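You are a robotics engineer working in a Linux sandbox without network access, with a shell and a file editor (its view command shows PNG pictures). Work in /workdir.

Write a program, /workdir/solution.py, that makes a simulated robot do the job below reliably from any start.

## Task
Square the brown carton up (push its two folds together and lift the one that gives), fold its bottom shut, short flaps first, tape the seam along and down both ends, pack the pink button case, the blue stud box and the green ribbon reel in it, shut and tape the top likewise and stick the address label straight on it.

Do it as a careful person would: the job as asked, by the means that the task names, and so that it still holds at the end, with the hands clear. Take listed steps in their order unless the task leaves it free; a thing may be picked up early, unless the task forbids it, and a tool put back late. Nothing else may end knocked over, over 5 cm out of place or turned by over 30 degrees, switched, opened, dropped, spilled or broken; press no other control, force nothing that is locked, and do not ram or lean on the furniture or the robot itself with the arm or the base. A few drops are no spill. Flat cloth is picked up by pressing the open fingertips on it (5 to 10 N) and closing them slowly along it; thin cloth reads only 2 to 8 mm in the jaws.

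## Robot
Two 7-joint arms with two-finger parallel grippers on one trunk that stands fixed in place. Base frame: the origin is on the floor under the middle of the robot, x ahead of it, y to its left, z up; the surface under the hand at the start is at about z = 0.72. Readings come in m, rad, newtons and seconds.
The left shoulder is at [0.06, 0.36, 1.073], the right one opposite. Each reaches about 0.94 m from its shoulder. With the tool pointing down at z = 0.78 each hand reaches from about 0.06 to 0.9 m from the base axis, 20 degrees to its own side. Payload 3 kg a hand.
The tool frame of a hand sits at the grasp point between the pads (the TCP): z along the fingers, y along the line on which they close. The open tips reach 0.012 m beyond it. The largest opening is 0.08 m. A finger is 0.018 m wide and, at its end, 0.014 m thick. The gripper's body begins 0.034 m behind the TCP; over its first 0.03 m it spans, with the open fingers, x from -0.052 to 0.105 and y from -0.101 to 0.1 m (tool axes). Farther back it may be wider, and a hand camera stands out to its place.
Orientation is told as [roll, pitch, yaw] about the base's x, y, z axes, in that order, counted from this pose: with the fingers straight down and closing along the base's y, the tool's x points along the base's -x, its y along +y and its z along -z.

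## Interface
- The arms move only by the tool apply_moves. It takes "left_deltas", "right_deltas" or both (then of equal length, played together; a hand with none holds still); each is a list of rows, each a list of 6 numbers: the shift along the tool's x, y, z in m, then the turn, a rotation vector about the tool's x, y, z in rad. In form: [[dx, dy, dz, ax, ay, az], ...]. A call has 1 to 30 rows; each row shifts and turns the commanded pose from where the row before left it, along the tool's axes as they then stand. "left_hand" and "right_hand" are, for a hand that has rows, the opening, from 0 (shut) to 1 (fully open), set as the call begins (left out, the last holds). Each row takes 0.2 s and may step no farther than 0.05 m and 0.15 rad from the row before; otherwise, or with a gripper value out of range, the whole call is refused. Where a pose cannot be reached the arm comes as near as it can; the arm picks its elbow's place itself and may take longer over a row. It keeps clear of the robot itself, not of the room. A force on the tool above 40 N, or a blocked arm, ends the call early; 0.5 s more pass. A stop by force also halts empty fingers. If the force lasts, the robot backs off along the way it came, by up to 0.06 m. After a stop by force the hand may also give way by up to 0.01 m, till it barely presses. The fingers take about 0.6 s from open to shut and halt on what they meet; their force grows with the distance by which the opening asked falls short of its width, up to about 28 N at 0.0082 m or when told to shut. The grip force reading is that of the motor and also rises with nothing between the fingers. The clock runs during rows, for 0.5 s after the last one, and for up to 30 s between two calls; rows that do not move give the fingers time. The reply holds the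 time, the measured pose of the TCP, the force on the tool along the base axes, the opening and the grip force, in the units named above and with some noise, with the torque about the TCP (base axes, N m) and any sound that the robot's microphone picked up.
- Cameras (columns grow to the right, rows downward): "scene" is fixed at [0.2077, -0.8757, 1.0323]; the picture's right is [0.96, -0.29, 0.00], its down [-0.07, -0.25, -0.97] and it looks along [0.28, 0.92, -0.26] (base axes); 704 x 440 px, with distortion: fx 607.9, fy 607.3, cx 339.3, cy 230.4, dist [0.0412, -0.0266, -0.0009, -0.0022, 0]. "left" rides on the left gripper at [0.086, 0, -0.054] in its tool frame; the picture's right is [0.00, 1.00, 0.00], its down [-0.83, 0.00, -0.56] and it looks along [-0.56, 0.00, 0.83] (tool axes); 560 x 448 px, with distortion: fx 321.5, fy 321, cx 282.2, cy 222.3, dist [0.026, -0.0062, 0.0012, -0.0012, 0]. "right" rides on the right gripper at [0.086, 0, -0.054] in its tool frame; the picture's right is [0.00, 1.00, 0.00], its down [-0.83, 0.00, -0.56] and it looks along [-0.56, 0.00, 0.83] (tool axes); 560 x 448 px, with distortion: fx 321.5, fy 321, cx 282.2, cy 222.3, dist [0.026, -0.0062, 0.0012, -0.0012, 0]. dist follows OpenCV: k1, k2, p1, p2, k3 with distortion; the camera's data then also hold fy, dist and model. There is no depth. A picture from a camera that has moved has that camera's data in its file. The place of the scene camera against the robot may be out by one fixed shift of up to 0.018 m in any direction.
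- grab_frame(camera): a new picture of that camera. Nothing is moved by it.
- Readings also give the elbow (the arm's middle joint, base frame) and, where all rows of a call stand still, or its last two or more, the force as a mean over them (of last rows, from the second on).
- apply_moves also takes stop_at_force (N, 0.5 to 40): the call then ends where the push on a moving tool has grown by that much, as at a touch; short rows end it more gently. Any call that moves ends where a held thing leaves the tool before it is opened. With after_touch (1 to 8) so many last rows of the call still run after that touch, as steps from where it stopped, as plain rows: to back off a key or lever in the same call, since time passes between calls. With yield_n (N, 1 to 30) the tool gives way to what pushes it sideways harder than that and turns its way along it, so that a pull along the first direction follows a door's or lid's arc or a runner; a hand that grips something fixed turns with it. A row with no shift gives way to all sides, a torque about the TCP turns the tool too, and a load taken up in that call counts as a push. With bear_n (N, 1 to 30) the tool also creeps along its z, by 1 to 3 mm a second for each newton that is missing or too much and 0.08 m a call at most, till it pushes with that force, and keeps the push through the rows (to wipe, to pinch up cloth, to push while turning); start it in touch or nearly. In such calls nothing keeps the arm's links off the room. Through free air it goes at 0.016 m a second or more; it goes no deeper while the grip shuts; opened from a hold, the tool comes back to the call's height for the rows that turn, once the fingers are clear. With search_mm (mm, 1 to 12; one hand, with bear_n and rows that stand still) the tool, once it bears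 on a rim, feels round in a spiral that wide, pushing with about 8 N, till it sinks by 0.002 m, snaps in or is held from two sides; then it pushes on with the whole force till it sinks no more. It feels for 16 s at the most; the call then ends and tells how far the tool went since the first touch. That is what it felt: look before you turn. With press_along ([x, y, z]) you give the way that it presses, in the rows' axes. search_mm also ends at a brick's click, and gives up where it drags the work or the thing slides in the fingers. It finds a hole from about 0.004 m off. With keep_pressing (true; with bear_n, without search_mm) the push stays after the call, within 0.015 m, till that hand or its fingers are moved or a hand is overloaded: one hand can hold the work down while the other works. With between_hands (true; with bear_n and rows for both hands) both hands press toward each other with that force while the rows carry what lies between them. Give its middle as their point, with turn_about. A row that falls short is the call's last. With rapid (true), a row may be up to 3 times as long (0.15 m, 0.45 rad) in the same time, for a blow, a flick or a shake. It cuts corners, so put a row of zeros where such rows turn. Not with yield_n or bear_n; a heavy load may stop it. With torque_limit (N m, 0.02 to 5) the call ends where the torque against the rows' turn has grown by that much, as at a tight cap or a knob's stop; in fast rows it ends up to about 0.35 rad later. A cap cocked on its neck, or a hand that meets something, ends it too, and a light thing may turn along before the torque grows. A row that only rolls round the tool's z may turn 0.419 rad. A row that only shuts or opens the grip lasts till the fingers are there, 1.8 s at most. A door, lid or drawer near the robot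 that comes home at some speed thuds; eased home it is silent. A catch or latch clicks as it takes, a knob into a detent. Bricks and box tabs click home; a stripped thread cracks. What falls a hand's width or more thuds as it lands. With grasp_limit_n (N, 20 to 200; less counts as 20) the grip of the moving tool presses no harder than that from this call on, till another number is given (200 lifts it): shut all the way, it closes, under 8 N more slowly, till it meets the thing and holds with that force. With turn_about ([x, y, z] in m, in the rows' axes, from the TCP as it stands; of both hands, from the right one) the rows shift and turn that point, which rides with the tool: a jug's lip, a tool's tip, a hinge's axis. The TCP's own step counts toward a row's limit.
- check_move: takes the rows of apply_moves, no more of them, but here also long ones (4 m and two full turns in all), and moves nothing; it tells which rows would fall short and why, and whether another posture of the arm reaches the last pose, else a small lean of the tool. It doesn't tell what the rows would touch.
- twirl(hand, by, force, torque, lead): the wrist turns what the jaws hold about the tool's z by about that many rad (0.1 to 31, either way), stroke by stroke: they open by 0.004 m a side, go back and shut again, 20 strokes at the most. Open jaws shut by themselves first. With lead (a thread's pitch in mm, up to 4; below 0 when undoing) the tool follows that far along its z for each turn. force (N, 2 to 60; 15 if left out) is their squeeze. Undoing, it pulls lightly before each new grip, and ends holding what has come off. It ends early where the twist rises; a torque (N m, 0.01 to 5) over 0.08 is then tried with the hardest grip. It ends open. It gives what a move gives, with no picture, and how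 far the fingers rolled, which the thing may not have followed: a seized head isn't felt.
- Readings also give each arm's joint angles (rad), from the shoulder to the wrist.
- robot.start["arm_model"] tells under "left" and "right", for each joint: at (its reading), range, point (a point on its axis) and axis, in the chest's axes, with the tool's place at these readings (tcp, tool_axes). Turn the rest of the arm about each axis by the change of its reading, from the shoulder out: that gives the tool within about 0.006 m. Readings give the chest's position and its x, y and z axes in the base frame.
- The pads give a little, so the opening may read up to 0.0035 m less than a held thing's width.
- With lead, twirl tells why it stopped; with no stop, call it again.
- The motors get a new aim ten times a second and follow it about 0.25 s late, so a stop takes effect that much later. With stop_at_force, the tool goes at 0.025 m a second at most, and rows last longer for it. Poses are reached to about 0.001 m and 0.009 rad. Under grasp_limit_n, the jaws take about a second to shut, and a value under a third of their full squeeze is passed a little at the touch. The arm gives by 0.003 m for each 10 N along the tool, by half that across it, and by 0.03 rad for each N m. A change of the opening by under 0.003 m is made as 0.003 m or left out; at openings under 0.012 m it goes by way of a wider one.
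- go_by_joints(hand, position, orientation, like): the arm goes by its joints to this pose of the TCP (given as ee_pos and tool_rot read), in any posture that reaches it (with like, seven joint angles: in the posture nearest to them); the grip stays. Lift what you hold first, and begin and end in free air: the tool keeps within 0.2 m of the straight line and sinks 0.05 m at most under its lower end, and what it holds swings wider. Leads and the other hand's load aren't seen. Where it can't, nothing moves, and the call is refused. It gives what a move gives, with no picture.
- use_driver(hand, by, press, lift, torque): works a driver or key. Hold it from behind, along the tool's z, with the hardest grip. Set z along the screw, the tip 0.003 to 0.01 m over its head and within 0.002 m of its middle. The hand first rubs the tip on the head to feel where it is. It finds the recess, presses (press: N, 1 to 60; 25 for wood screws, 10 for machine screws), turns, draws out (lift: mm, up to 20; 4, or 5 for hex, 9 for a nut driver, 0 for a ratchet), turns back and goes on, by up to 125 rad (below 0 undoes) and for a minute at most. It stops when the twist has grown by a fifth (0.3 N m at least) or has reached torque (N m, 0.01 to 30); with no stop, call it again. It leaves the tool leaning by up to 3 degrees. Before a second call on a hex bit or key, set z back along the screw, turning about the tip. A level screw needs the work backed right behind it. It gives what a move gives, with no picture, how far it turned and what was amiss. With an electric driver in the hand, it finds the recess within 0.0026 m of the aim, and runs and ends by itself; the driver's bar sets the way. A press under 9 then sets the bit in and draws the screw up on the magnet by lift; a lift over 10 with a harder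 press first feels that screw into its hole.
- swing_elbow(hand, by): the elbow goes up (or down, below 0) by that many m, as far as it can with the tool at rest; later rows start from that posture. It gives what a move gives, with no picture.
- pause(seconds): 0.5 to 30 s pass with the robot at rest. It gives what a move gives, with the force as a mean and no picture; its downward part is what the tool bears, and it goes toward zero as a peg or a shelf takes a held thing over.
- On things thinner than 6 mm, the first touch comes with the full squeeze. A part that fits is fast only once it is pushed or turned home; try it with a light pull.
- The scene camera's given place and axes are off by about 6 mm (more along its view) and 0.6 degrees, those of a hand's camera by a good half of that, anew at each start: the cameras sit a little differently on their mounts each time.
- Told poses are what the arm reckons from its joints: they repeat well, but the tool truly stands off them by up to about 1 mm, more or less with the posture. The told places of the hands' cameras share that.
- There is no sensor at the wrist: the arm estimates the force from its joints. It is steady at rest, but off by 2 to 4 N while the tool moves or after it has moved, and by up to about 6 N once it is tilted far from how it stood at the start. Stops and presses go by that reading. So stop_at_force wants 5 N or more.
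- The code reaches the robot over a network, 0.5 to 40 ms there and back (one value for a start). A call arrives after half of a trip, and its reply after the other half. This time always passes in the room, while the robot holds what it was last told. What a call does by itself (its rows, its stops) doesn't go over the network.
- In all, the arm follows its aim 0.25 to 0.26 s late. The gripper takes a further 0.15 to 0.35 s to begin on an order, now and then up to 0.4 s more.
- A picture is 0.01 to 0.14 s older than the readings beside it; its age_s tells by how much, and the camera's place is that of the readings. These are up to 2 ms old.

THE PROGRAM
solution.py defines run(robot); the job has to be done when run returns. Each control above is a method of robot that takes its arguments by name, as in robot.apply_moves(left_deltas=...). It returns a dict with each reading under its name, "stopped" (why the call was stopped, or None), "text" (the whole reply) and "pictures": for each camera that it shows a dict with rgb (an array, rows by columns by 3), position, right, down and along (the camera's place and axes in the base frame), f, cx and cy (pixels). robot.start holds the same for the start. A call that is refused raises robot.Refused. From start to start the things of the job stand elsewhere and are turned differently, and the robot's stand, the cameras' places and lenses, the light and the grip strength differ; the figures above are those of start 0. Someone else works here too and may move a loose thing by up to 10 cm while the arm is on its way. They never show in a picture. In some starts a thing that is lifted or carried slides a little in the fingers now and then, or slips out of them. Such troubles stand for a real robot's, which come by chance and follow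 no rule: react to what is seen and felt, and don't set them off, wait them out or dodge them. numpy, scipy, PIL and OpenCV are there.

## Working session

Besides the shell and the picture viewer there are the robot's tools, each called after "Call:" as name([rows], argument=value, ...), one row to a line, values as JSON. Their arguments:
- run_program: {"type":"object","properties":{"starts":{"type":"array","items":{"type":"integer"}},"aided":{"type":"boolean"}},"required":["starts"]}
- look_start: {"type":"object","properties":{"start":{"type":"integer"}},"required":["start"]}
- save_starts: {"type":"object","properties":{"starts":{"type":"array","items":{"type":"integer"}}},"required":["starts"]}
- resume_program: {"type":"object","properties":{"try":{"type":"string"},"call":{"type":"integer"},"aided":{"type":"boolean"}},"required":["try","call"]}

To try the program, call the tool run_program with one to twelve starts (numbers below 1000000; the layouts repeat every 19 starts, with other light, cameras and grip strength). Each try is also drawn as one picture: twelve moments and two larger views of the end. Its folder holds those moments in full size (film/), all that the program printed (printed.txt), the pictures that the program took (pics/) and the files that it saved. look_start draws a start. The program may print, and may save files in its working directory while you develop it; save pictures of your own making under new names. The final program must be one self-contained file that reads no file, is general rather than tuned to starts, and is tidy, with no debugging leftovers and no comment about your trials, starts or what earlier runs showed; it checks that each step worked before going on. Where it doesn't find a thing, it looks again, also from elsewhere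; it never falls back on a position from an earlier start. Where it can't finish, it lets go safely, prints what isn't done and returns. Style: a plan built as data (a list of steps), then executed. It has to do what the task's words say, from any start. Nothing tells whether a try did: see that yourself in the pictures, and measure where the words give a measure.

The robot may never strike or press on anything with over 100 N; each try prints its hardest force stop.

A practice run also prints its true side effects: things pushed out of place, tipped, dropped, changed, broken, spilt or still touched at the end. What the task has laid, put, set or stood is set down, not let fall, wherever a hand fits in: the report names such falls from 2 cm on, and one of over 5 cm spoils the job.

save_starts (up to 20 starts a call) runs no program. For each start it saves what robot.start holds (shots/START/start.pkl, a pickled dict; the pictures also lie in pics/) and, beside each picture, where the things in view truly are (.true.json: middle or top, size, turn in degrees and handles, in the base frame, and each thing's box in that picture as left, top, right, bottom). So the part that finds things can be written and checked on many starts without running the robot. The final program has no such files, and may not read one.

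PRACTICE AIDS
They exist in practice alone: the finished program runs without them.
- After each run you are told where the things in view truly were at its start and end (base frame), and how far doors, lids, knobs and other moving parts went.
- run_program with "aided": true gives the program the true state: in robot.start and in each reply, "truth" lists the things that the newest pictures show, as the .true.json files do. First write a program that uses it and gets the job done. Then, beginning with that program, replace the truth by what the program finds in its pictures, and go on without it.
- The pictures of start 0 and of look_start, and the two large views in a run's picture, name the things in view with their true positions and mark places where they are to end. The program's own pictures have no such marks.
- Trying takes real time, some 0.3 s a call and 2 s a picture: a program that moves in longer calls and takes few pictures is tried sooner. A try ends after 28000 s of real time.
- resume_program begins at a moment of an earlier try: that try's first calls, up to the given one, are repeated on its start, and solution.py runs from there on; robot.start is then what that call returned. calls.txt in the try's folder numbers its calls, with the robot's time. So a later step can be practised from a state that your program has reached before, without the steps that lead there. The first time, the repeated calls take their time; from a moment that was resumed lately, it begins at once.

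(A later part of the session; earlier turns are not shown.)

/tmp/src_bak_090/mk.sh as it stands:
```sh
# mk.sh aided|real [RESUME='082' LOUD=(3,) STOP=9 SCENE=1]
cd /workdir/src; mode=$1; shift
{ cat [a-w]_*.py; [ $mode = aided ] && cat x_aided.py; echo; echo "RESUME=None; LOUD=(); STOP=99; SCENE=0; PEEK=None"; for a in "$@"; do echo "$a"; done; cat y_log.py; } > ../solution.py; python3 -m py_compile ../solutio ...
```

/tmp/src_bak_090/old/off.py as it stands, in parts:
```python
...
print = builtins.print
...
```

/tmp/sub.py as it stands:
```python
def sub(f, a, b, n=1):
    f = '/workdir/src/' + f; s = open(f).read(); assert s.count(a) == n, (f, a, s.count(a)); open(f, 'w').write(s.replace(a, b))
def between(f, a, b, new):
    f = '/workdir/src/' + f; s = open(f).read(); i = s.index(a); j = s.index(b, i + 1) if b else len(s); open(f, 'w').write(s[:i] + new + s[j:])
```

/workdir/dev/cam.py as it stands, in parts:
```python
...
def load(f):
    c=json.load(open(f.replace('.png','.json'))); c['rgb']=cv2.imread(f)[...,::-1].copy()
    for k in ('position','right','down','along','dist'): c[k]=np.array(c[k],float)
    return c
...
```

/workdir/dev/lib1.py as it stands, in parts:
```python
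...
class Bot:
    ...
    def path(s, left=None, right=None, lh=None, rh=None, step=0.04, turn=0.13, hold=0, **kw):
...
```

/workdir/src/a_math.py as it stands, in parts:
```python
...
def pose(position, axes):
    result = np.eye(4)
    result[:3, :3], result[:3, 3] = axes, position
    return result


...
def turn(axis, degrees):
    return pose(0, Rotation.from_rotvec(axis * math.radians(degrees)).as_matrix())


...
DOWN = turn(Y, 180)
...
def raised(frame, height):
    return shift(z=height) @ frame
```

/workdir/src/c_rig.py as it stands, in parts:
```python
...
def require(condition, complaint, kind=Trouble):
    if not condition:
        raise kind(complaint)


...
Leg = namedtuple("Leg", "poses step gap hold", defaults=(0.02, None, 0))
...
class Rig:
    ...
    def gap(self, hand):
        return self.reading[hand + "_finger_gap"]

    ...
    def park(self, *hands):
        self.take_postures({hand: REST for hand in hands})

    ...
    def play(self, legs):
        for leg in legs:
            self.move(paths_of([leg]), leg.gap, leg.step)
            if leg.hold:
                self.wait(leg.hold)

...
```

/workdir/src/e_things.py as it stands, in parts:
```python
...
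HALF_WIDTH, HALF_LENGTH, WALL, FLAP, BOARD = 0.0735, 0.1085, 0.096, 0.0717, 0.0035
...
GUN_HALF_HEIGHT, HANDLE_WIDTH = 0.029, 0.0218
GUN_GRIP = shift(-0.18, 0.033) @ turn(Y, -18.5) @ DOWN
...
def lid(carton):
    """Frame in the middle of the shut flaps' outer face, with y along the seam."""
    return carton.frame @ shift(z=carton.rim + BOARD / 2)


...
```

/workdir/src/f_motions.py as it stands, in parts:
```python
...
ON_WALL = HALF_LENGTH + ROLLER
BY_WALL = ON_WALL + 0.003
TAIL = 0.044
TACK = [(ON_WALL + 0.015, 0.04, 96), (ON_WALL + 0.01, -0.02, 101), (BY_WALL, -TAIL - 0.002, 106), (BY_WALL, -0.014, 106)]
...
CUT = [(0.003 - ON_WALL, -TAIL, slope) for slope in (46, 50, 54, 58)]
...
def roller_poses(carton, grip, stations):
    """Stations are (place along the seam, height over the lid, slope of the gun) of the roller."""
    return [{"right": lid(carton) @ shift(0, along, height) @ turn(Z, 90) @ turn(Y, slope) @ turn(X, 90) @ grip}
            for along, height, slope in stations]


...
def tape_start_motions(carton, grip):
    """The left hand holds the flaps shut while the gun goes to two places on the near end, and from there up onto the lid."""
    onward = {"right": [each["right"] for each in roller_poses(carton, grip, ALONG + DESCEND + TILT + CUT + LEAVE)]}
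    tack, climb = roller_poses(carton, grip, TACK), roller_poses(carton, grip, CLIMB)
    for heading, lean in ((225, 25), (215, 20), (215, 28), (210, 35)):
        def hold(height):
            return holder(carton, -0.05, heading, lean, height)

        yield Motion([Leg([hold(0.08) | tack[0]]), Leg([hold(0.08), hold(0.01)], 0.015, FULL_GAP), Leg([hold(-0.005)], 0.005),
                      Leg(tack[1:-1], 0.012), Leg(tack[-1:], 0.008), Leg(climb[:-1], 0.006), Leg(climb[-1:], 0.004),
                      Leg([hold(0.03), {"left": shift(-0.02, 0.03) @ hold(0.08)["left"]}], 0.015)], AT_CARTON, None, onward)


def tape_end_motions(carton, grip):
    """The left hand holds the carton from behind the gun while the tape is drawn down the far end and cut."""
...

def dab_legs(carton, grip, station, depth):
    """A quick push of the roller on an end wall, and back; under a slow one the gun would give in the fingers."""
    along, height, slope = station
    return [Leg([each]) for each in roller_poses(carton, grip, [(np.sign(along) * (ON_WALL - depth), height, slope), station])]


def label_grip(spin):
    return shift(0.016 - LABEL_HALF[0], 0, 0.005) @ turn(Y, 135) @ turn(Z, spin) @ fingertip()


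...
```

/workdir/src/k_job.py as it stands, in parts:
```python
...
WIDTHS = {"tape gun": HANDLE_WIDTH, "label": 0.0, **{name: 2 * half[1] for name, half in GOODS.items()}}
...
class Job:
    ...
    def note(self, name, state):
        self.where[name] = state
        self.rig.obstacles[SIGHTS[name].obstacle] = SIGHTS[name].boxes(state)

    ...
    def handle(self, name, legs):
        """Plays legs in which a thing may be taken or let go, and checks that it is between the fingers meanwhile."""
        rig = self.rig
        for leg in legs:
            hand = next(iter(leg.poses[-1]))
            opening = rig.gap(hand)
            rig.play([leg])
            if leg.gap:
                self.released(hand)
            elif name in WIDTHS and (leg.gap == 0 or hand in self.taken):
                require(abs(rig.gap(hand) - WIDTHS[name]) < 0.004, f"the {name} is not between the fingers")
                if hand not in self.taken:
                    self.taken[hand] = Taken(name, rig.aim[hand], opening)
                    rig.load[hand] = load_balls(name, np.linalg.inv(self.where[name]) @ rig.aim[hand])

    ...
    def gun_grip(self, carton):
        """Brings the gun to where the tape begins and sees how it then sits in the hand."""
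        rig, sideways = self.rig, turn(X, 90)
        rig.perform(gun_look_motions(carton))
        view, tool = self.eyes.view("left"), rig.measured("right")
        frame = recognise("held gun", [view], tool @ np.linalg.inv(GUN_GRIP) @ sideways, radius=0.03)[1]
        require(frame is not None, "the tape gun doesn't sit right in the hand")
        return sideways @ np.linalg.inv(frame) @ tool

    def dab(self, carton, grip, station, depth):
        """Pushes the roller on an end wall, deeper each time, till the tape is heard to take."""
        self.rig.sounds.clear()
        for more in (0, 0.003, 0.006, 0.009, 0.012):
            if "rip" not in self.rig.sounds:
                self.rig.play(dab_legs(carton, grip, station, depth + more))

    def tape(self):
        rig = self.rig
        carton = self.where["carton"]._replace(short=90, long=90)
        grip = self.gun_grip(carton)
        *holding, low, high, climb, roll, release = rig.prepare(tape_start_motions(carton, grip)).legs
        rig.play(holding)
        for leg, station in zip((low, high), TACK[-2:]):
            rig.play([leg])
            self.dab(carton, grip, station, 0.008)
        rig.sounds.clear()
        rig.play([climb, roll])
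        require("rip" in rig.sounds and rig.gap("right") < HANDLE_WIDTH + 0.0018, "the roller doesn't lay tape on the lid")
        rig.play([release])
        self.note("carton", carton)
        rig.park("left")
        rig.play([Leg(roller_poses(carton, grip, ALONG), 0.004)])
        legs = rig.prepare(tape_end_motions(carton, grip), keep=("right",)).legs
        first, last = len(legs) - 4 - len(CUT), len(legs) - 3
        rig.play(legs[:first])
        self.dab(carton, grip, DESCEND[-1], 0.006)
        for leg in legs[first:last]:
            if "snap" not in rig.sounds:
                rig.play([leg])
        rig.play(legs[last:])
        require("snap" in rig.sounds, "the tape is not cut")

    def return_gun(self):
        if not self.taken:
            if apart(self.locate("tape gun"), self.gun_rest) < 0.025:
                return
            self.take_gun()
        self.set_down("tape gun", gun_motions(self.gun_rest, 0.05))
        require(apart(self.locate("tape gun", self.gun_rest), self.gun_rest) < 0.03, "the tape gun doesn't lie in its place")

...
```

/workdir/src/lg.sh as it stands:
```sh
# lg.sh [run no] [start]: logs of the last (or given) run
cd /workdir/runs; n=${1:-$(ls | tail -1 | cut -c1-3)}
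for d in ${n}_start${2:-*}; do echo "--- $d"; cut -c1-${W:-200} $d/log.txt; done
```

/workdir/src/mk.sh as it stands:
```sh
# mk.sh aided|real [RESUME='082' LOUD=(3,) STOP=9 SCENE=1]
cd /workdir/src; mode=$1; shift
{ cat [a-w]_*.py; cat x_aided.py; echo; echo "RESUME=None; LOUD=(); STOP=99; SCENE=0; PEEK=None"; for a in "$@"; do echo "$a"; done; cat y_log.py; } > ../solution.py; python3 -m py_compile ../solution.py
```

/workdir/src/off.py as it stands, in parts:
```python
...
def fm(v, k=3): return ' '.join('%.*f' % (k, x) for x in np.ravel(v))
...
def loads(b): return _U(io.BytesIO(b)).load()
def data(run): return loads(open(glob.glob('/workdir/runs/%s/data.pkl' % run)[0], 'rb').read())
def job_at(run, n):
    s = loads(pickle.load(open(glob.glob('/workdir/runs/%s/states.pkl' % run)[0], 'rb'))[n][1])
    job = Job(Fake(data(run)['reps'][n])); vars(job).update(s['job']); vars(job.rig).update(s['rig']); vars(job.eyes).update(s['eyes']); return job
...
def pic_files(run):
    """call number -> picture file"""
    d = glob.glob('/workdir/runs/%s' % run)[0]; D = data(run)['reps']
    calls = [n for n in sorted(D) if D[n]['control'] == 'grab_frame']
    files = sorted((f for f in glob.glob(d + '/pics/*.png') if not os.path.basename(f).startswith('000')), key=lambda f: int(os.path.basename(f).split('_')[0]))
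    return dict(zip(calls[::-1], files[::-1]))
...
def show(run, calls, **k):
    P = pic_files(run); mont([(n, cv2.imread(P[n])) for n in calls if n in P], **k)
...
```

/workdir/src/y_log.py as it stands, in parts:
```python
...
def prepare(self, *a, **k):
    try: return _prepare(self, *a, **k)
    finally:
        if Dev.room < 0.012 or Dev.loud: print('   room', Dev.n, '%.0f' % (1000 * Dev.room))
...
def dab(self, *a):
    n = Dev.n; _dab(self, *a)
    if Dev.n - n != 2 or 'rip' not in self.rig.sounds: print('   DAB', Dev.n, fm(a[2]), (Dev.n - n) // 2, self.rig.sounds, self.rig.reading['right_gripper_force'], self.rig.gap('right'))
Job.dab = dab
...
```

```bash
cd /workdir; exec 2>&1; cat > /tmp/a.py <<'E'
exec(open('/workdir/src/off.py').read())
def tr(run,a,b):
    D=data(run)['reps']; S=pickle.load(open('/workdir/runs/%s/states.pkl'%run,'rb')); n0=max(k for k in S if k<=a); job=job_at(run,n0); c=job.where['carton']; L=np.linalg.inv(lid(c))
    print(run)
    for n in range(a,b+1):
        r=D[n]
        if r['control']=='grab_frame': continue
        t=pose(r['right_ee_pos'],Rotation.from_euler('xyz',r['right_tool_rot']).as_matrix())@DOWN; aim=D[n+1]['aim']['right']
        g=L@t@np.linalg.inv(GUN_GRIP); ga=L@aim@np.linalg.inv(GUN_GRIP)
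        print(n,r['control'][:5],'t=%.1f'%r['t'],'roller',fm(g[:3,3]*1000,0),'aim',fm(ga[:3,3]*1000,0),'slope %.0f'%math.degrees(math.atan2(-g[2,0],g[1,0])),'F',fm(L[:3,:3]@r['right_wrist_force'],0),'g',r['right_finger_gap'],r['right_gripper_force'],'FL',fm(L[:3,:3]@r['left_wrist_force'],0),r.get('heard',''))
tr('103_start53',586,604); tr('103_start64',543,565); tr('103_start42',524,539)
E
python3 /tmp/a.py
```

```text
103_start53
586 apply t=1210.4 roller -1 80 10 aim -1 80 8 slope 85 F -5 1 6 g 0.0219 29.8 FL 2 1 -2 rip
587 go_by t=1227.8 roller -1 80 10 aim -1 80 8 slope 85 F -5 1 3 g 0.0219 30.0 FL 1 -0 1 rip
588 go_by t=1229.9 roller -1 80 10 aim -1 80 8 slope 85 F -3 1 2 g 0.0219 30.5 FL 0 0 1 rip
589 go_by t=1232.0 roller -1 80 10 aim -1 80 8 slope 85 F -5 1 3 g 0.0219 30.0 FL 1 1 -0 rip
590 go_by t=1234.0 roller -1 80 10 aim -1 80 8 slope 85 F -6 1 4 g 0.0219 30.4 FL 2 2 -2 rip
591 apply t=1240.6 roller -1 51 10 aim -1 48 6 slope 57 F -3 2 9 g 0.0219 30.2 FL 2 2 -2 rip, rip
592 apply t=1247.1 roller -1 -25 10 aim -1 -27 7 slope 43 F -4 1 1 g 0.0219 29.5 FL 1 2 -1 rip, rip, rip, rip
593 apply t=1251.6 roller -1 -89 10 aim -1 -89 7 slope 38 F -4 1 1 g 0.0219 29.3 FL 2 2 -1 rip, rip, rip, rip
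594 go_by t=1253.5 roller -1 -89 10 aim -1 -89 7 slope 38 F -4 2 -1 g 0.0219 29.9 FL -1 0 0 rip, rip, rip, rip
595 go_by t=1255.5 roller -2 -89 10 aim -1 -89 7 slope 38 F -5 3 0 g 0.0219 29.9 FL 2 -2 -1 rip, rip, rip, rip
596 apply t=1256.6 roller -1 -89 10 aim -1 -89 7 slope 38 F -5 2 1 g 0.0219 30.1 FL 1 -2 -1 rip, rip, rip, rip
597 apply t=1258.3 roller -1 -89 10 aim -1 -89 7 slope 38 F -5 3 0 g 0.0219 29.8 FL 1 -1 2 rip, rip, rip, rip
598 apply t=1259.5 roller -2 -89 10 aim -1 -89 7 slope 38 F -5 3 0 g 0.0219 30.4 FL -1 2 7 rip, rip, rip, rip
599 apply t=1265.6 roller -2 -124 -44 aim -1 -123 -44 slope 22 F -6 1 -5 g 0.0219 29.7 FL -1 2 7 rip, rip, rip, rip
600 apply t=1266.3 roller -2 -119 -48 aim -1 -114 -44 slope 24 F -4 -7 -4 g 0.022 30.1 FL -1 4 6 snap, rip
601 apply t=1267.0 roller -1 -123 -44 aim -1 -123 -44 slope 22 F -6 3 -4 g 0.022 30.1 FL -1 4 7 snap, rip
602 apply t=1271.0 roller -2 -125 20 aim -1 -124 19 slope 56 F -4 -1 -5 g 0.022 29.9 FL -1 3 7 snap, rip
603 apply t=1272.9 roller -2 -125 19 aim -1 -124 19 slope 56 F -5 2 -3 g 0.022 30.1 FL 2 -1 -1 snap, rip
604 apply t=1274.8 roller -0 -29 100 aim -1 -30 99 slope 60 F -6 1 -4 g 0.022 29.8 FL 1 0 -0 snap
103_start64
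543 go_by t=1067.6 roller 3 81 10 aim 3 80 6 slope 85 F -3 -2 8 g 0.0219 22.0 FL 1 3 -2 rip
544 apply t=1074.1 roller 3 52 9 aim 3 48 5 slope 57 F -2 -0 8 g 0.0221 22.2 FL -1 2 0 rip
545 apply t=1080.7 roller 2 -26 8 aim 3 -29 5 slope 43 F -4 -0 3 g 0.0221 21.7 FL -1 2 -2 rip, rip, rip, rip, rip
546 apply t=1085.0 roller 3 -86 8 aim 3 -88 6 slope 37 F -2 -1 0 g 0.0221 22.2 FL -2 1 -1 rip, rip
547 go_by t=1086.9 roller 3 -86 8 aim 3 -88 6 slope 37 F -2 -2 -1 g 0.0221 22.0 FL -1 2 1 rip, rip
548 go_by t=1089.5 roller 3 -86 8 aim 3 -88 6 slope 37 F -2 -2 0 g 0.0221 21.7 FL 0 1 -1 rip, rip
549 apply t=1090.6 roller 3 -86 8 aim 3 -88 6 slope 37 F -2 -2 0 g 0.0221 22.4 FL 0 1 -1 rip, rip
550 apply t=1092.4 roller 3 -86 8 aim 3 -88 6 slope 37 F -2 -2 0 g 0.0221 22.4 FL -1 0 -1 rip, rip
551 apply t=1093.5 roller 3 -86 8 aim 3 -88 6 slope 37 F -2 -1 -1 g 0.0221 21.7 FL -3 1 10 rip, rip
552 apply t=1099.5 roller 2 -121 -46 aim 3 -121 -45 slope 22 F -4 -1 -3 g 0.0219 22.6 FL -3 1 10 rip, rip
553 apply t=1100.2 roller 2 -115 -48 aim 3 -112 -45 slope 23 F -3 -7 -3 g 0.0227 22.1 FL -4 4 11 rip, rip
554 apply t=1100.9 roller 2 -119 -45 aim 3 -121 -45 slope 22 F -3 -1 -4 g 0.0227 22.8 FL -4 4 11 rip, rip
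555 apply t=1101.7 roller 1 -111 -48 aim 3 -109 -45 slope 23 F -3 -8 -4 g 0.0235 22.3 FL -4 5 11 rip, rip
556 apply t=1102.4 roller 2 -120 -45 aim 3 -121 -45 slope 22 F -2 -1 -4 g 0.0235 21.8 FL -4 4 11 rip, rip
557 apply t=1103.2 roller 2 -108 -48 aim 3 -106 -45 slope 23 F -3 -8 -4 g 0.024 21.3 FL -4 4 11 rip, rip
558 apply t=1103.9 roller 1 -120 -44 aim 3 -121 -45 slope 22 F -3 -1 -3 g 0.024 22.3 FL -4 5 11 rip, rip
559 apply t=1104.6 roller 2 -105 -48 aim 3 -103 -45 slope 23 F -4 -8 -3 g 0.0246 22.3 FL -3 4 11 rip, rip
560 apply t=1105.4 roller 2 -120 -45 aim 3 -121 -45 slope 22 F -3 -2 -5 g 0.0246 22.6 FL -4 5 11 rip, rip
561 apply t=1106.3 roller 1 -102 -48 aim 3 -100 -45 slope 23 F -4 -7 -3 g 0.0251 21.9 FL -3 4 11 rip, rip
562 apply t=1107.2 roller 1 -120 -45 aim 3 -121 -45 slope 22 F -3 -1 -4 g 0.0251 21.7 FL -3 4 11 snap
563 apply t=1111.2 roller 2 -122 18 aim 3 -123 18 slope 56 F -2 -2 -6 g 0.0251 21.9 FL -3 4 10 snap
564 apply t=1113.9 roller 2 -123 18 aim 3 -123 18 slope 56 F -2 -2 -5 g 0.0251 22.5 FL -0 3 1 snap
565 apply t=1115.8 roller 3 -28 98 aim 3 -29 98 slope 60 F -1 -1 -4 g 0.0243 22.0 FL -1 2 1 snap
103_start42
524 go_by t=1030.0 roller -1 136 42 aim -1 136 42 slope 96 F -2 2 -4 g 0.022 42.3 FL 0 -0 -1 snap
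525 go_by t=1031.5 roller -1 136 42 aim -1 136 42 slope 96 F -1 2 -4 g 0.022 42.4 FL -1 -0 -1 snap
526 go_by t=1032.8 roller -1 136 42 aim -1 136 42 slope 96 F -1 3 -4 g 0.022 41.7 FL -0 1 0 snap
527 apply t=1034.0 roller -1 136 42 aim -1 136 42 slope 96 F -1 3 -4 g 0.022 42.0 FL 0 1 1 snap
528 apply t=1035.7 roller -1 136 42 aim -1 136 42 slope 96 F -1 2 -4 g 0.022 42.0 FL 1 0 8 snap
529 apply t=1036.8 roller -2 136 42 aim -1 136 42 slope 96 F -1 2 -4 g 0.022 41.5 FL 1 1 11 snap
530 apply t=1039.2 roller -1 125 -45 aim -1 124 -44 slope 106 F -0 4 -5 g 0.022 42.4 FL 1 0 10 snap
531 apply t=1040.1 roller -2 119 -46 aim -1 113 -44 slope 104 F -0 9 -4 g 0.022 42.1 FL 1 0 11 rip
532 apply t=1040.9 roller -1 124 -44 aim -1 124 -44 slope 106 F 1 2 -5 g 0.022 41.7 FL 1 0 10 rip
533 apply t=1042.2 roller -1 125 -12 aim -1 124 -12 slope 106 F -1 1 -5 g 0.022 41.8 FL 1 1 11 rip
534 apply t=1042.9 roller -2 119 -14 aim -1 113 -12 slope 105 F -1 8 -2 g 0.022 42.4 FL 1 1 11 rip
535 apply t=1043.7 roller -2 124 -13 aim -1 124 -12 slope 106 F -1 2 -3 g 0.022 41.8 FL 1 1 11 rip
536 apply t=1047.4 roller -1 100 11 aim -1 100 11 slope 95 F -0 2 -3 g 0.022 41.8 FL 1 0 11 rip
537 apply t=1050.8 roller -1 80 11 aim -1 80 11 slope 85 F -0 3 -5 g 0.022 42.0 FL 1 1 11 rip
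538 apply t=1051.5 roller -1 80 11 aim -1 80 11 slope 85 F -0 3 -5 g 0.022 42.1 FL 1 0 10 rip
539 apply t=1054.6 roller -1 80 111 aim -1 80 111 slope 85 F -1 2 -7 g 0.022 42.3 FL 1 -0 0 rip, snap
```

```bash
cd /workdir; exec 2>&1; sed -n 584,602p runs/103_start53/calls.txt | cut -c1-200; cat > /tmp/a.py <<'E'
exec(open('/workdir/src/off.py').read())
for d in sorted(glob.glob('/workdir/runs/10[23]_start*')):
    run=os.path.basename(d); D=data(run)['reps']; S=pickle.load(open(d+'/states.pkl','rb')); ks=sorted(S)
    for a,b in zip(ks,ks[1:]):
        s=loads(S[a][1])
        if s['index'] not in (8,21): continue
        L=np.linalg.inv(lid(s['job']['where']['carton'])); out=[]; prev=None
        for n in range(a+1,min(b,a+60)+1):
            r=D[n]; h=r.get('heard'); new=h is not D[n-1].get('heard')
            if r['control']!='apply_moves': continue
            t=pose(r['right_ee_pos'],Rotation.from_euler('xyz',r['right_tool_rot']).as_matrix())@DOWN; g=L@t@np.linalg.inv(GUN_GRIP)
            e=(t-D[n+1]['aim']['right'])[2,3]
            if new and h: out.append('%d:%s%s(%.1f)'%(g[1,3]*1000,h.count('rip'),'S' if 'snap' in h else '',e*1000))
        print(run[4:],s['index'],'%.0f'%D[a+15]['right_gripper_force'],' '.join(out))
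E
python3 /tmp/a.py
```

```text
584 1205.2 s apply_moves
585 1208.3 s apply_moves
586 1210.4 s apply_moves
587 1227.8 s go_by_joints
588 1229.9 s go_by_joints
589 1232.0 s go_by_joints
590 1234.0 s go_by_joints
591 1240.6 s apply_moves
592 1247.1 s apply_moves
593 1251.6 s apply_moves
594 1253.5 s go_by_joints
595 1255.5 s go_by_joints
596 1256.6 s apply_moves
597 1258.3 s apply_moves
598 1259.5 s apply_moves
599 1265.6 s apply_moves
600 1266.3 s apply_moves
601 1267.0 s apply_moves
602 1271.0 s apply_moves
start27 8 39 118:1(1.0) 118:1(0.5) 100:1(3.4) 81:1(3.6) 53:2(3.6) -24:4(1.9) -84:3(1.7) -120:1(-0.4) -115:1(-0.5) -117:0S(0.5)
start27 21 39 118:1(1.1) 118:1(0.5) 99:1(1.4) 79:1(1.7) 52:2(2.0) -23:4(1.4) -86:3(0.5) -121:1(0.5) -117:1(0.3) -119:0S(0.4)
start28 8 37 119:1(0.3) 119:1(1.4) 99:1(2.7) 81:1(2.8) 51:2(2.7) -23:4(1.6) -86:3(1.0) -122:1(-0.5) -119:1(-0.5) -120:0S(0.4)
start28 21 37 118:1(0.4) 118:1(0.5) 100:1(2.1) 80:1(1.9) 51:2(2.4) -24:4(1.2) -87:3(0.4) -122:1(-0.2) -117:1(0.3) -119:0S(0.2)
start29 8 25 118:1(0.5) 119:1(1.1) 99:1(1.5) 79:1(1.9) 51:2(2.2) -23:4(1.5) -89:4(0.7) -119:1(0.8) -119:0S(0.8)
start31 8 43 118:1(0.9) 118:1(0.7) 99:1(3.5) 81:1(3.7) 54:1(3.5) -21:5(2.3) -84:3(1.3) -121:2(-0.6) -116:1(-0.1) -119:0S(0.3)
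start31 21 43 118:1(0.3) 118:1(0.0) 99:1(2.5) 81:1(2.6) 53:1(2.7) -22:5(2.0) -85:3(0.6) -121:1(-0.0) -117:1(-0.6) -119:0S(0.2)
start32 8 32 119:1(0.4) 118:1(0.7) 100:1(2.8) 81:1(2.8) 51:2(3.3) -24:4(1.9) -87:3(1.4) -123:1(0.6) -118:1(0.5) -119:0S(0.6)
start32 21 32 118:1(0.8) 118:1(1.5) 100:1(1.7) 79:1(1.4) 49:2(1.9) -27:4(1.8) -90:3(1.2) -124:1(0.8) -120:1(0.1) -121:0S(0.5)
start33 8 32 118:1(0.7) 118:1(0.3) 99:1(3.2) 81:1(3.5) 53:1(3.2) -21:5(2.2) -85:3(1.1) -121:1(0.1) -118:1(0.5) -119:0S(0.5)
start33 21 32 119:1(0.8) 118:1(0.7) 99:1(2.6) 80:1(2.9) 52:2(2.8) -23:4(2.2) -85:3(1.1) -121:1(0.1) -118:2S(0.9) -28:0S(0.5)
start37 8 27 118:1(0.6) 118:1(0.2) 99:1(2.6) 80:1(2.6) 51:1(2.6) -24:5(1.2) -87:3(0.9) -123:1(0.4) -119:1(-0.2) -119:0S(-0.1)
start37 21 27 119:1(0.4) 119:1(0.5) 99:1(2.1) 80:1(2.2) 52:1(2.2) -24:5(1.0) -87:3(0.1) -122:1(-0.6) -118:2S(-1.0) -29:0S(-0.2)
start35 8 40 119:1(1.2) 118:1(1.2) 98:1(3.2) 82:1(3.7) 54:2(3.0) -21:4(2.2) -84:3(1.4) -117:1(0.3) -119:0S(0.4)
start35 21 40 119:1(1.0) 119:1(1.0) 99:1(2.8) 80:1(2.9) 52:2(3.0) -25:4(2.0) -85:3(1.2) -121:1(0.6) -117:1(1.1) -118:0S(0.7)
start38 8 23 117:1(0.5) 116:1(0.5) 99:1(3.6) 81:1(3.9) 53:1(2.8) -23:5(2.0) -86:3(1.2) -121:1(0.4) -115:1(0.5) -116:0S(0.2)
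start38 21 23 118:1(0.4) 118:1(0.7) 98:1(2.5) 82:1(2.9) 53:1(2.5) -23:5(1.2) -87:3(1.0) -122:1(0.2) -116:2S(-0.1) -28:0S(0.4)
start40 8 41 119:1(1.3) 119:1(0.5) 98:1(2.5) 81:1(2.9) 52:1(3.0) -22:5(2.0) -86:3(1.6) -122:1(0.4) -118:1(0.5) -119:0S(0.8)
start42 8 42 119:1(0.7) 119:1(0.5) 99:1(1.4) 79:1(1.4) 50:2(1.9) -25:4(1.2) -89:4(0.6) -119:1(0.1) -120:0S(0.2)
start42 21 42 119:1(0.1) 119:1(0.3) 80:1S(-0.3)
start42 21 42 118:1(0.6) 117:1(0.7) 98:1(1.1) 80:1(1.0) 49:2(1.9) -26:4(1.4) -89:4(0.1) -120:1(-0.2) -121:0S(0.4)
start48 8 31 118:1(0.1) 119:1(0.4) 100:1(3.4) 80:1(3.3) 51:2(2.7) -25:4(1.9) -88:4(0.8) -120:1(0.4) -120:0S(-0.1)
start48 21 31 117:1(0.8) 118:1(0.7) 98:1(2.7) 80:1(2.7) 50:2(2.8) -24:4(1.2) -89:4(1.0) -120:1(0.1) -121:0S(0.1)
start49 8 26 118:1(1.2) 119:1(1.0) 99:1(2.9) 80:1(3.0) 51:2(2.7) -25:4(1.0) -89:4(0.8) -124:1(0.3) -118:1(0.2) -118:0S(0.5)
start49 21 26 119:1(1.0) 118:1(1.3) 99:1(2.0) 79:1(1.9) 50:2(2.1) -24:4(1.2) -89:4(0.6) -119:1(0.4) -118:0S(0.0)
start53 8 31 118:1(0.3) 117:1(0.8) 99:1(3.8) 80:1(4.0) 52:1(2.8) -22:5(0.9) -85:3(0.3) -121:1(-0.5) -117:1(-0.3) -117:0S(-0.2)
start53 21 30 119:1(0.4) 119:1(-0.1) 99:1(1.1) 80:1(1.5) 50:2(2.1) -25:4(1.6) -88:4(1.6) -118:1S(0.7) -29:0S(0.7)
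start53 21 30 118:1(1.0) 118:1(0.7) 98:1(1.5) 81:1(2.0) 50:2(2.6) -23:4(1.1) -86:3(0.4) -121:1(0.1) -117:1(1.0) -118:0S(0.3)
start60 8 36 119:1(0.7) 119:1(0.1) 99:1(2.9) 80:1(2.8) 53:2(2.9) -24:4(1.4) -87:4(0.6) -119:1(-0.4) -120:0S(0.1)
start60 21 36 119:1(0.7) 119:1(1.1) 99:1(2.0) 81:1(2.1) 52:2(2.1) -23:4(1.0) -87:4(0.3) -119:1(0.2) -120:0S(0.4)
start62 8 44 119:1(0.5) 119:1(1.3) 100:1(1.7) 80:1(1.5) 49:2(2.3) -25:4(0.9) -89:4(0.8) -121:1(0.3) -122:0S(0.6)
start62 21 44 119:1(0.2) 119:1(1.2) 100:1(1.1) 79:1(0.6) 50:2(1.3) -22:4(0.7) -89:4(0.4) -120:1(-0.2) -121:0S(0.2)
start64 8 22 117:1(0.4) 117:1(1.0) 99:1(4.4) 80:1(4.1) 52:1(3.3) -26:5(1.2) -86:3(1.1) -121:1(0.0) -115:1(0.3) -116:0S(0.7)
start64 21 22 117:1(0.6) 117:1(1.2) 98:1(3.3) 82:1(3.5) 52:1(2.3) -25:5(0.9) -86:2(0.2) -119:0S(-0.1)
start64 21 22 117:2S(0.6) 116:1S(0.5) 100:1(4.6) 82:1(4.6) 52:1(2.4) -26:5(0.9) -86:3(0.1) -121:2(0.5) -115:2S(0.2) -27:0S(0.1)
```

```bash
cd /workdir; exec 2>&1; cat > /tmp/a.py <<'E'
exec(open('/workdir/src/off.py').read())
for d in sorted(glob.glob('/workdir/runs/10[23]_start*')):
    run=os.path.basename(d); DD=data(run); D=DD['reps']; S=pickle.load(open(d+'/states.pkl','rb')); ks=sorted(S)
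    for a,b in zip(ks,ks[1:]):
        s=loads(S[a][1])
        if s['index'] not in (8,21): continue
        L=np.linalg.inv(lid(s['job']['where']['carton'])); out=[]; prev=None
        lk=[l for l in DD['looks'] if l[1]=='held gun' and a<l[2][0]<b][0]; r=D[lk[2][0]]
        T=lambda r: pose(r['right_ee_pos'],Rotation.from_euler('xyz',r['right_tool_rot']).as_matrix())@DOWN
        grip=turn(X,90)@np.linalg.inv(lk[5].frame)@T(r)
        for n in range(a+1,min(b,a+60)+1):
            r=D[n]; h=r.get('heard'); new=h is not D[n-1].get('heard')
            if r['control']!='apply_moves': continue
            g=L@T(r)@np.linalg.inv(grip)
            if g[1,3]<-0.1 and g[2,3]<-0.03: out.append('%.0f/%.0f%s'%(g[1,3]*1000,g[2,3]*1000,':'+h.replace('rip','r').replace('snap','S').replace(', ','') if new and h else ''))
        nxt=[l for l in DD['looks'] if l[1]=='carton' and l[2][0]>b]; dz=(L@nxt[0][5].frame)[:2,3]*1000 if nxt else ''
        print(run[4:],s['index'],'%.0f'%D[a+15]['right_gripper_force'],' '.join(out[:12]),'  moved',dz if isinstance(dz,str) else fm(dz,0))
E
python3 /tmp/a.py
```

```text
start27 8 39 -123/-45:r -118/-48:r -122/-44 -122/-44 -118/-45 -119/-45:S   moved -0 1
start27 21 39 -123/-43:r -119/-48:r -123/-43 -122/-43 -119/-45 -120/-45:S   moved 0 1
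start28 8 37 -123/-44:r -120/-48:r -124/-44 -123/-44 -119/-45 -121/-45:S   moved -1 1
start28 21 37 -123/-43:r -119/-47:r -122/-43 -123/-43 -119/-46 -121/-45:S   moved 1 1
start29 8 25 -123/-44 -118/-45:r -123/-43 -123/-43 -118/-44 -118/-43:S   moved -3 -1
start31 8 43 -124/-45:rr -119/-48:r -122/-44 -123/-44 -120/-46 -121/-45:S   moved -2 -0
start31 21 43 -124/-44:r -120/-48:r -123/-44 -123/-44 -119/-45 -121/-45:S   moved 1 1
start32 8 32 -123/-43:r -119/-47:r -123/-43 -122/-43 -118/-44 -119/-44:S   moved -3 0
start32 21 32 -124/-44:r -119/-47:r -124/-43 -123/-43 -119/-44 -121/-45:S   moved 5 1
start33 8 32 -123/-44:r -120/-48:r -123/-44 -122/-43 -119/-45 -120/-45:S   moved -4 0
start33 21 32 -124/-45:r -120/-48:rSr -124/-44   moved 0 0
start37 8 27 -124/-44:r -119/-48:r -123/-44 -123/-43 -118/-44 -120/-45:S   moved -5 -1
start37 21 27 -123/-45:r -119/-49:rSr -124/-45   moved 0 -0
start35 8 40 -124/-45 -120/-48:r -123/-44 -123/-44 -120/-46 -121/-45:S   moved -3 1
start35 21 40 -124/-44:r -120/-47:r -124/-44 -124/-43 -119/-44 -121/-45:S   moved 1 2
start38 8 23 -124/-45:r -117/-46:r -123/-43 -123/-43 -117/-44 -117/-44 -117/-44:S   moved -3 -1
start38 21 23 -124/-45:r -118/-47:rSr -123/-43   moved 0 -0
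start40 8 41 -124/-44:r -120/-48:r -123/-43 -123/-43 -119/-44 -120/-44:S   moved -1 1
start42 8 42 -124/-44 -119/-47:r -123/-44 -124/-44 -119/-45 -120/-45:S   moved -2 1
start42 21 42 -232/-51 -233/-70 -231/-71   moved 1 1
start42 21 42 -125/-45 -120/-48:r -124/-44 -123/-44 -120/-46 -121/-45:S   moved 1 -0
start48 8 31 -124/-45 -120/-47:r -124/-44 -124/-44 -120/-45 -121/-45:S   moved -1 -0
start48 21 31 -125/-44 -121/-48:r -123/-43 -124/-44 -120/-44 -121/-45:S   moved 1 0
start49 8 26 -124/-44:r -118/-47:r -124/-43 -123/-43 -117/-43 -118/-44:S   moved -1 -1
start49 21 26 -123/-43 -118/-46:r -122/-43 -123/-44 -117/-44 -118/-44:S   moved 1 -0
start53 8 31 -123/-45:r -119/-48:r -123/-44 -123/-44 -117/-44 -119/-45:S   moved -3 -0
start53 21 30 -125/-44 -119/-47:Sr -124/-44   moved -0 -0
start53 21 30 -123/-44:r -119/-46:r -123/-43 -123/-43 -118/-44 -120/-45:S   moved 1 -0
start60 8 36 -124/-44 -120/-48:r -124/-43 -123/-44 -120/-45 -121/-45:S   moved -2 -1
start60 21 36 -123/-44 -120/-48:r -123/-43 -123/-43 -120/-45 -121/-45:S   moved 0 -0
start62 8 44 -124/-44 -120/-48:r -123/-44 -123/-44 -120/-45 -122/-45:S   moved -2 -0
start62 21 44 -123/-44 -119/-48:r -124/-43 -123/-43 -119/-45 -120/-45:S   moved 1 1
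start64 8 22 -124/-45:r -118/-47:r -124/-45 -122/-44 -117/-45 -117/-44 -117/-44 -118/-44:S   moved -4 -1
start64 21 22 -123/-45 -117/-47 -122/-44 -113/-47 -123/-44 -111/-47 -122/-43 -108/-47 -122/-44 -105/-47 -122/-44:S   moved -10 1
start64 21 22 -125/-45:rr -118/-47:rSr -124/-45   moved 0 -1
```

```bash
cd /workdir; exec 2>&1; sed -i "s/if g\[1,3\]<-0.1 and g\[2,3\]<-0.03: out.append('%.0f\/%.0f%s'/if 0.1<abs(g[1,3])<0.1215 and g[2,3]<-0.03 and len(out)<2: out.append('%.1f\/%.1f%s'/; s/if s\['index'\] not in (8,21)/if s['index'] not in (21,)/" /tmp/a.py; python3 /tmp/a.py; cat > /tmp/b.py <<'E'
exec(open('/workdir/src/off.py').read())
P=pic_files('103_start53'); ks=[n for n in sorted(P) if 620<n<=629]; print(ks); show('103_start53',ks[-2:],cols=2,scale=1.0)
E
python3 /tmp/b.py
```

```text
start27 21 39 119.4/-47.5:r -119.3/-47.7:r   moved 0 1
start28 21 37 118.7/-48.0:r -118.8/-46.7:r   moved 1 1
start31 21 43 119.4/-48.2:r -119.5/-48.0:r   moved 1 1
start32 21 32 118.7/-47.3:r -119.1/-47.4:r   moved 5 1
start33 21 32 119.7/-47.7:r -120.0/-47.9:rSr   moved 0 0
start37 21 27 119.3/-47.8:r -119.2/-48.6:rSr   moved 0 -0
start35 21 40 120.2/-47.7:r -119.7/-46.6:r   moved 1 2
start38 21 23 118.9/-47.6:r -117.8/-46.7:rSr   moved 0 -0
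start42 21 42 118.7/-48.1:r   moved 1 1
start42 21 42 117.9/-47.5:r -120.2/-48.1:r   moved 1 -0
start48 21 31 117.8/-47.2:r -120.8/-48.1:r   moved 1 0
start49 21 26 118.8/-47.2:r -117.7/-45.8:r   moved 1 -0
start53 21 30 119.7/-47.9:r -119.5/-47.5:Sr   moved -0 -0
start53 21 30 119.2/-47.4:r -118.9/-46.0:r   moved 1 -0
start60 21 36 119.7/-47.6:r -119.8/-47.6:r   moved 0 -0
start62 21 44 119.6/-47.9:r -119.5/-47.9:r   moved 1 1
start64 21 22 117.9/-47.3:r -117.1/-46.6   moved -10 1
start64 21 22 118.2/-47.3:rSr -118.1/-47.4:rSr   moved 0 -1
[622, 623, 628, 629]
```

View /tmp/m.png

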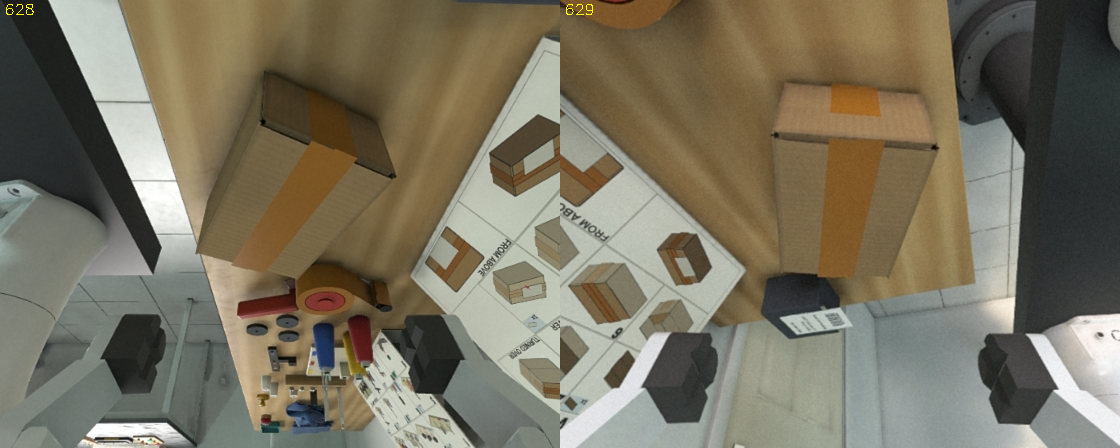

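```bash
cd /workdir; exec 2>&1; python3 - <<'E'
exec(open('/tmp/sub.py').read())
between('f_motions.py','TAIL = 0.044','TILT =','''TAIL = 0.041
TACK = [(ON_WALL + 0.015, 0.04, 96), (ON_WALL + 0.01, -0.02, 101), (BY_WALL, -TAIL - 0.0015, 106), (BY_WALL, -0.014, 106)]
CLIMB = [(BY_WALL, 0.008, 100), (ON_WALL - 0.005, 0.016, 96), (0.1, 0.016, 95), (0.1, 0.009, 95), (0.08, 0.009, 85)]
ALONG = [(0.057, 0.009, 63), (0.034, 0.008, 52)] + [(along, 0.008, 47 + 100 * along) for along in np.linspace(0.011, -0.1, 6)]
DESCEND = [(-0.103, 0.009, 31), (-HALF_LENGTH, 0.009, 25), (-0.116, 0.008, 22), (-0.1215, 0.002, 22),
           (-BY_WALL, -0.012, 22), (-BY_WALL, -TAIL, 22)]
''')
sub('f_motions.py','''Leg(tack[-1:], 0.008), Leg(climb[:-1], 0.006), Leg(climb[-1:], 0.004),''','''Leg(tack[-1:], 0.008), Leg(climb[:-2], 0.006), Leg(climb[-2:], 0.004),''')
between('f_motions.py','def dab_legs','def label_grip','''def dab_legs(carton, grip, station, depth):
    """A quick push of the roller on an end wall or the lid, and back; under a slow one the gun would give in the fingers."""
    along, height, slope = station
    deep = (along - np.sign(along) * depth, height, slope) if height < 0 else (along, height - depth, slope)
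    return [Leg([each]) for each in roller_poses(carton, grip, [deep, station])]


''')
between('k_job.py','    def dab(self','    def return_gun','''    def dab(self, carton, grip, station, depth):
        """Pushes the roller on the carton, deeper each time, till the tape is heard to take."""
        for more in (0, 0.003, 0.006, 0.009, 0.012):
            if "rip" not in self.rig.sounds:
                self.rig.play(dab_legs(carton, grip, station, depth + more))

    def tack(self, carton, grip, station, depth):
        self.rig.sounds.clear()
        self.dab(carton, grip, station, depth)

    def roll(self, carton, grip, stations):
        """Rolls the tape onto the lid bit by bit. Where it doesn't take it is dabbed on, and the roller runs lower from there."""
        rig = self.rig
        for station in stations:
            rig.play([Leg(roller_poses(carton, grip, [station]), 0.004)])
            if "rip" not in rig.sounds:
                self.dab(carton, grip, station, 0.003)
                carton = carton._replace(frame=raised(carton.frame, -0.0015))
            require("rip" in rig.sounds, "the roller doesn't lay tape on the lid")
            rig.sounds.clear()

    def tape(self):
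        rig = self.rig
        carton = self.where["carton"]._replace(short=90, long=90)
        grip = self.gun_grip(carton)
        *holding, low, high, climb, _, release = rig.prepare(tape_start_motions(carton, grip)).legs
        rig.play(holding)
        for leg, station in zip((low, high), TACK[-2:]):
            rig.play([leg])
            self.tack(carton, grip, station, 0.011)
        require(rig.gap("right") < HANDLE_WIDTH + 0.0018, "the tape gun has turned in the fingers")
        rig.sounds.clear()
        rig.play([climb])
        self.roll(carton, grip, CLIMB[-2:])
        rig.play([release])
        self.note("carton", carton)
        rig.park("left")
        self.roll(carton, grip, ALONG)
        legs = rig.prepare(tape_end_motions(carton, grip), keep=("right",)).legs
        first, last = len(legs) - 4 - len(CUT), len(legs) - 3
        rig.play(legs[:first])
        self.tack(carton, grip, DESCEND[-1], 0.009)
        for leg in legs[first:last]:
            if "snap" not in rig.sounds:
                rig.play([leg])
        rig.play(legs[last:])
        require("snap" in rig.sounds, "the tape is not cut")

''')
sub('k_job.py','require(abs(rig.gap(hand) - WIDTHS[name]) < 0.004, f"the {name} is not between the fingers")','require(-0.004 < rig.gap(hand) - WIDTHS[name] < 0.006, f"the {name} is not between the fingers")')
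E
grep -n "Dev.n - n != 2" src/y_log.py; sed -i "s/if Dev.n - n != 2 or 'rip'/if Dev.n - n != 2 or a[2][1] > 0 or 'rip'/" src/y_log.py; W=170 bash src/lg.sh 103 38 | sed -n '/== 24/,$p'
```

```text
82:    if Dev.n - n != 2 or 'rip' not in self.rig.sounds: print('   DAB', Dev.n, fm(a[2]), (Dev.n - n) // 2, self.rig.sounds, self.rig.reading['right_gripper_force'], self.rig.gap('right'))
== 24 @566 t=1099 (1807s) peel the label off
   find 572 label s0.50/0.49 off 1 1 -0.1   
Could not peel the label off: the label is not between the fingers
== 24 @581 t=1123 (1835s) peel the label off
   find 588 carton s0.25/0.68 off -0 0 0.0 86 85 90 89 89  
   find 593 label s0.49/0.48 off 1 -1 0.2   
== 25 @603 t=1159 (1877s) lay the label on the carton
== 26 @613 t=1180 (1906s) press the label down
   find 621 carton s0.25/0.66 off -0 2 -0.4 86 85 90 89 89  
   find 621 stuck s0.52/0.52 off -5 -2 -0.3   
   find 635 carton s0.25/0.67 off 0 -0 0.0 86 85 90 90 89  
   find 635 stuck s0.52/0.52 off -5 -1 -0.4   
== 27 @635 t=1224 (1958s) take the hands away
The carton is packed, taped and labelled.
== end @639 t=1233 (1969s) cpu 142 {'go_by_joints': 768, 'apply_moves': 736, 'grab_frame': 102, 'pause': 96}
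```

```bash
cd /workdir; exec 2>&1; python3 - <<'E'
exec(open('/workdir/src/off.py').read())
for d in sorted(glob.glob('/workdir/runs/10[23]_start*')):
    run=os.path.basename(d); D=data(run)['reps']; S=pickle.load(open(d+'/states.pkl','rb')); ks=sorted(S)
    for a,b in zip(ks,ks[1:]):
        if loads(S[a][1])['index']==24: print(run,[ (D[n]['left_finger_gap']) for n in range(a,b+1) if D[n]['left_finger_gap']<0.03 and D[n]['control']!='grab_frame'])
E
bash src/mk.sh real "RESUME='103_start64'" STOP=24
```

```text
102_start27 [0.0034, 0.0031, 0.0003]
102_start28 [0.0012, 0.0009, 0.0003]
102_start31 [0.0008, 0.0008, 0.0003]
102_start32 [0.0018, 0.0015, 0.0003]
102_start33 [0.0032, 0.0031, 0.0003]
102_start37 [0.0039, 0.0037, 0.0003]
103_start35 [0.0022, 0.0022, 0.0002]
103_start38 [0.0042, 0.0042, 0.0185, 0.0185, 0.0185, 0.0185, 0.0185, 0.0185, 0.0036, 0.0036, 0.0004]
103_start42 [0.0022, 0.002, 0.0002]
103_start48 [0.0029, 0.0026, 0.0003]
103_start49 [0.003, 0.003, 0.0004]
103_start53 [0.0025, 0.0023, 0.0004]
103_start60 [0.0027, 0.0023, 0.0004]
103_start62 [0.0023, 0.0022, 0.0003]
103_start64 [0.0032, 0.003, 0.0003]
```

Call:
resume_program(try="103_start64", call=512)

```text
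start 64: the program crashed; ended at 1013 s after 0 calls; force stops 0; side effects: tape gun is still touched; picture: runs/104_start64/film.png
truly, at the start (base frame, m): brown carton middle [0.516, -0.107, 0.722], turned -86.0 degrees; pink button case middle [0.417, 0.126, 0.735], turned 147.0 degrees; brown carton inside top [0.474, -0.109, 0.793], turned -86.0 degrees; blue stud box middle [0.518, 0.065, 0.736], turned 108.0 degrees; green ribbon reel middle [0.697, -0.034, 0.734], turned -74.0 degrees; address label middle [0.669, 0.107, 0.795], turned -86.0 degrees; brown carton back wall middle [0.525, -0.247, 0.731], turned to 178.0 degrees (shut 90.0, open 0.0); brown carton back top flap middle [0.609, -0.241, 0.731], turned to 0.0 degrees (shut 90.0, open 0.0); brown carton back bottom flap middle [0.441, -0.252, 0.731], turned to 0.0 degrees (shut 90.0, open 0.0); brown carton front top flap middle [0.6, -0.102, 0.722], turned to 0.0 degrees (shut 90.0, open 0.0); red tape gun middle [0.549, -0.464, 0.749], turned 8.0 degrees; brown carton left wall middle [0.514, -0.072, 0.728], turned to 2.0 degrees (shut 90.0, open 0.0); brown carton left top flap middle [0.594, -0.067, 0.728], turned to 0.0 degrees (shut 90.0, open 0.0); brown carton front bottom flap middle [0.433, -0.112, 0.722], turned to 0.0 degrees (shut 90.0, open 0.0); label feeder middle [0.695, 0.109, 0.757], turned -86.0 degrees; brown carton left bottom flap middle [0.434, -0.077, 0.728], turned to 0.0 degrees (shut 90.0, open 0.0)
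truly, at the end (base frame, m): brown carton middle [0.549, -0.214, 0.77], turned -122.0 degrees; pink button case middle [0.519, -0.129, 0.742], turned -125.0 degrees; blue stud box middle [0.463, -0.219, 0.743], turned 56.0 degrees; green ribbon reel middle [0.493, -0.172, 0.772], turned -3.0 degrees; address label middle [0.669, 0.107, 0.795], turned -86.0 degrees; red tape gun middle [0.549, -0.465, 0.948], turned 8.0 degrees; rubber pad middle [0.512, -0.622, 0.724], turned -90.0 degrees; blue thread cone middle [0.602, -0.66, 0.774], turned -90.0 degrees; red thread cone middle [0.682, -0.618, 0.774], turned -90.0 degrees; brown carton right top flap middle [0.449, -0.236, 0.816], turned to 87.2 degrees (shut 90.0, open 0.0); brown carton right wall middle [0.43, -0.267, 0.77], turned to 89.1 degrees (shut 90.0, open 0.0); rubber pad middle [0.437, -0.67, 0.724], turned -90.0 degrees; brown carton front top flap middle [0.526, -0.2, 0.842], turned to 47.5 degrees (shut 90.0, open 0.0); rubber pad middle [0.517, -0.71, 0.724], turned -90.0 degrees; yellow thread cone middle [0.682, -0.703, 0.774], turned -90.0 degrees; brown carton right bottom flap middle [0.449, -0.236, 0.726], turned to 89.8 degrees (shut 90.0, open 0.0)
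truly, parts that move: brown carton back wall turns from 90 (shut) to 0 (open) degrees: 178 at the start, 46.5 to 178 on the way, 90.9 at the end; brown carton back top flap turns from 90 (shut) to 0 (open) degrees: 0 at the start, -102.5 to 90 on the way, 47.7 at the end; brown carton back bottom flap turns from 90 (shut) to 0 (open) degrees: 0 at the start, 0 to 90.7 on the way, 90 at the end; brown carton front top flap turns from 90 (shut) to 0 (open) degrees: 0 at the start, -103.2 to 90 on the way, 47.5 at the end; brown carton left wall turns from 90 (shut) to 0 (open) degrees: 2 at the start, 2 to 133.5 on the way, 89.1 at the end; brown carton left top flap turns from 90 (shut) to 0 (open) degrees: 0 at the start, 0 to 142 on the way, 87.2 at the end; brown carton front bottom flap turns from 90 (shut) to 0 (open) degrees: 0 at the start, 0 to 90.7 on the way, 90.2 at the end; brown carton left bottom flap turns from 90 (shut) to 0 (open) degrees: 0 at the start, 0 to 161.2 on the way, 89.8 at the end
Traceback (most recent call last):
  File "solution.py", line 2353, in run
    if job.gun_rest is None: job.gun_rest = job.where['tape gun']; job.eyes.errors = pickle.load(open('/tmp/off/cal_%s.pkl' % RESUME, 'rb'))
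                                            ~~~~~~~~~^^^^^^^^^^^^
KeyError: 'tape gun'
```

```bash
cd /workdir; sed -n 509,516p runs/103_start64/calls.txt; cat runs/104_start64/log.txt | head; cat runs/104_start64/calls.txt | tail -3; grep -c REFUSED runs/103_start64/log.txt;  python3 - <<'E'
import pickle
S=pickle.load(open('/workdir/runs/103_start64/states.pkl','rb')); print({k:v[0] for k,v in S.items()})
E
```

```text
509 1003.7 s apply_moves
510 1005.4 s apply_moves
511 1006.9 s pause
512 1010.2 s apply_moves
513 1012.6 s go_by_joints
514 1014.5 s go_by_joints
515 1016.4 s go_by_joints
516 1018.1 s go_by_joints
resumed 0 0
510 1008.6 s apply_moves
511 1010.1 s pause
512 1012.6 s apply_moves
1
{0: 0.0, 36: 41.5, 86: 167.2, 109: 202.6, 136: 257.8, 159: 308.0, 174: 343.8, 191: 381.7, 204: 405.7, 256: 514.4, 270: 539.1, 281: 552.5, 323: 626.3, 345: 669.8, 366: 706.2, 386: 748.0, 409: 793.8, 433: 838.0, 458: 887.9, 473: 923.1, 498: 984.2, 512: 1010.2, 565: 1115.8, 580: 1141.2, 591: 1156.0, 610: 1184.5, 653: 1277.5, 667: 1301.0, 677: 1313.9, 693: 1341.7, 705: 1367.0, 725: 1407.4}
```

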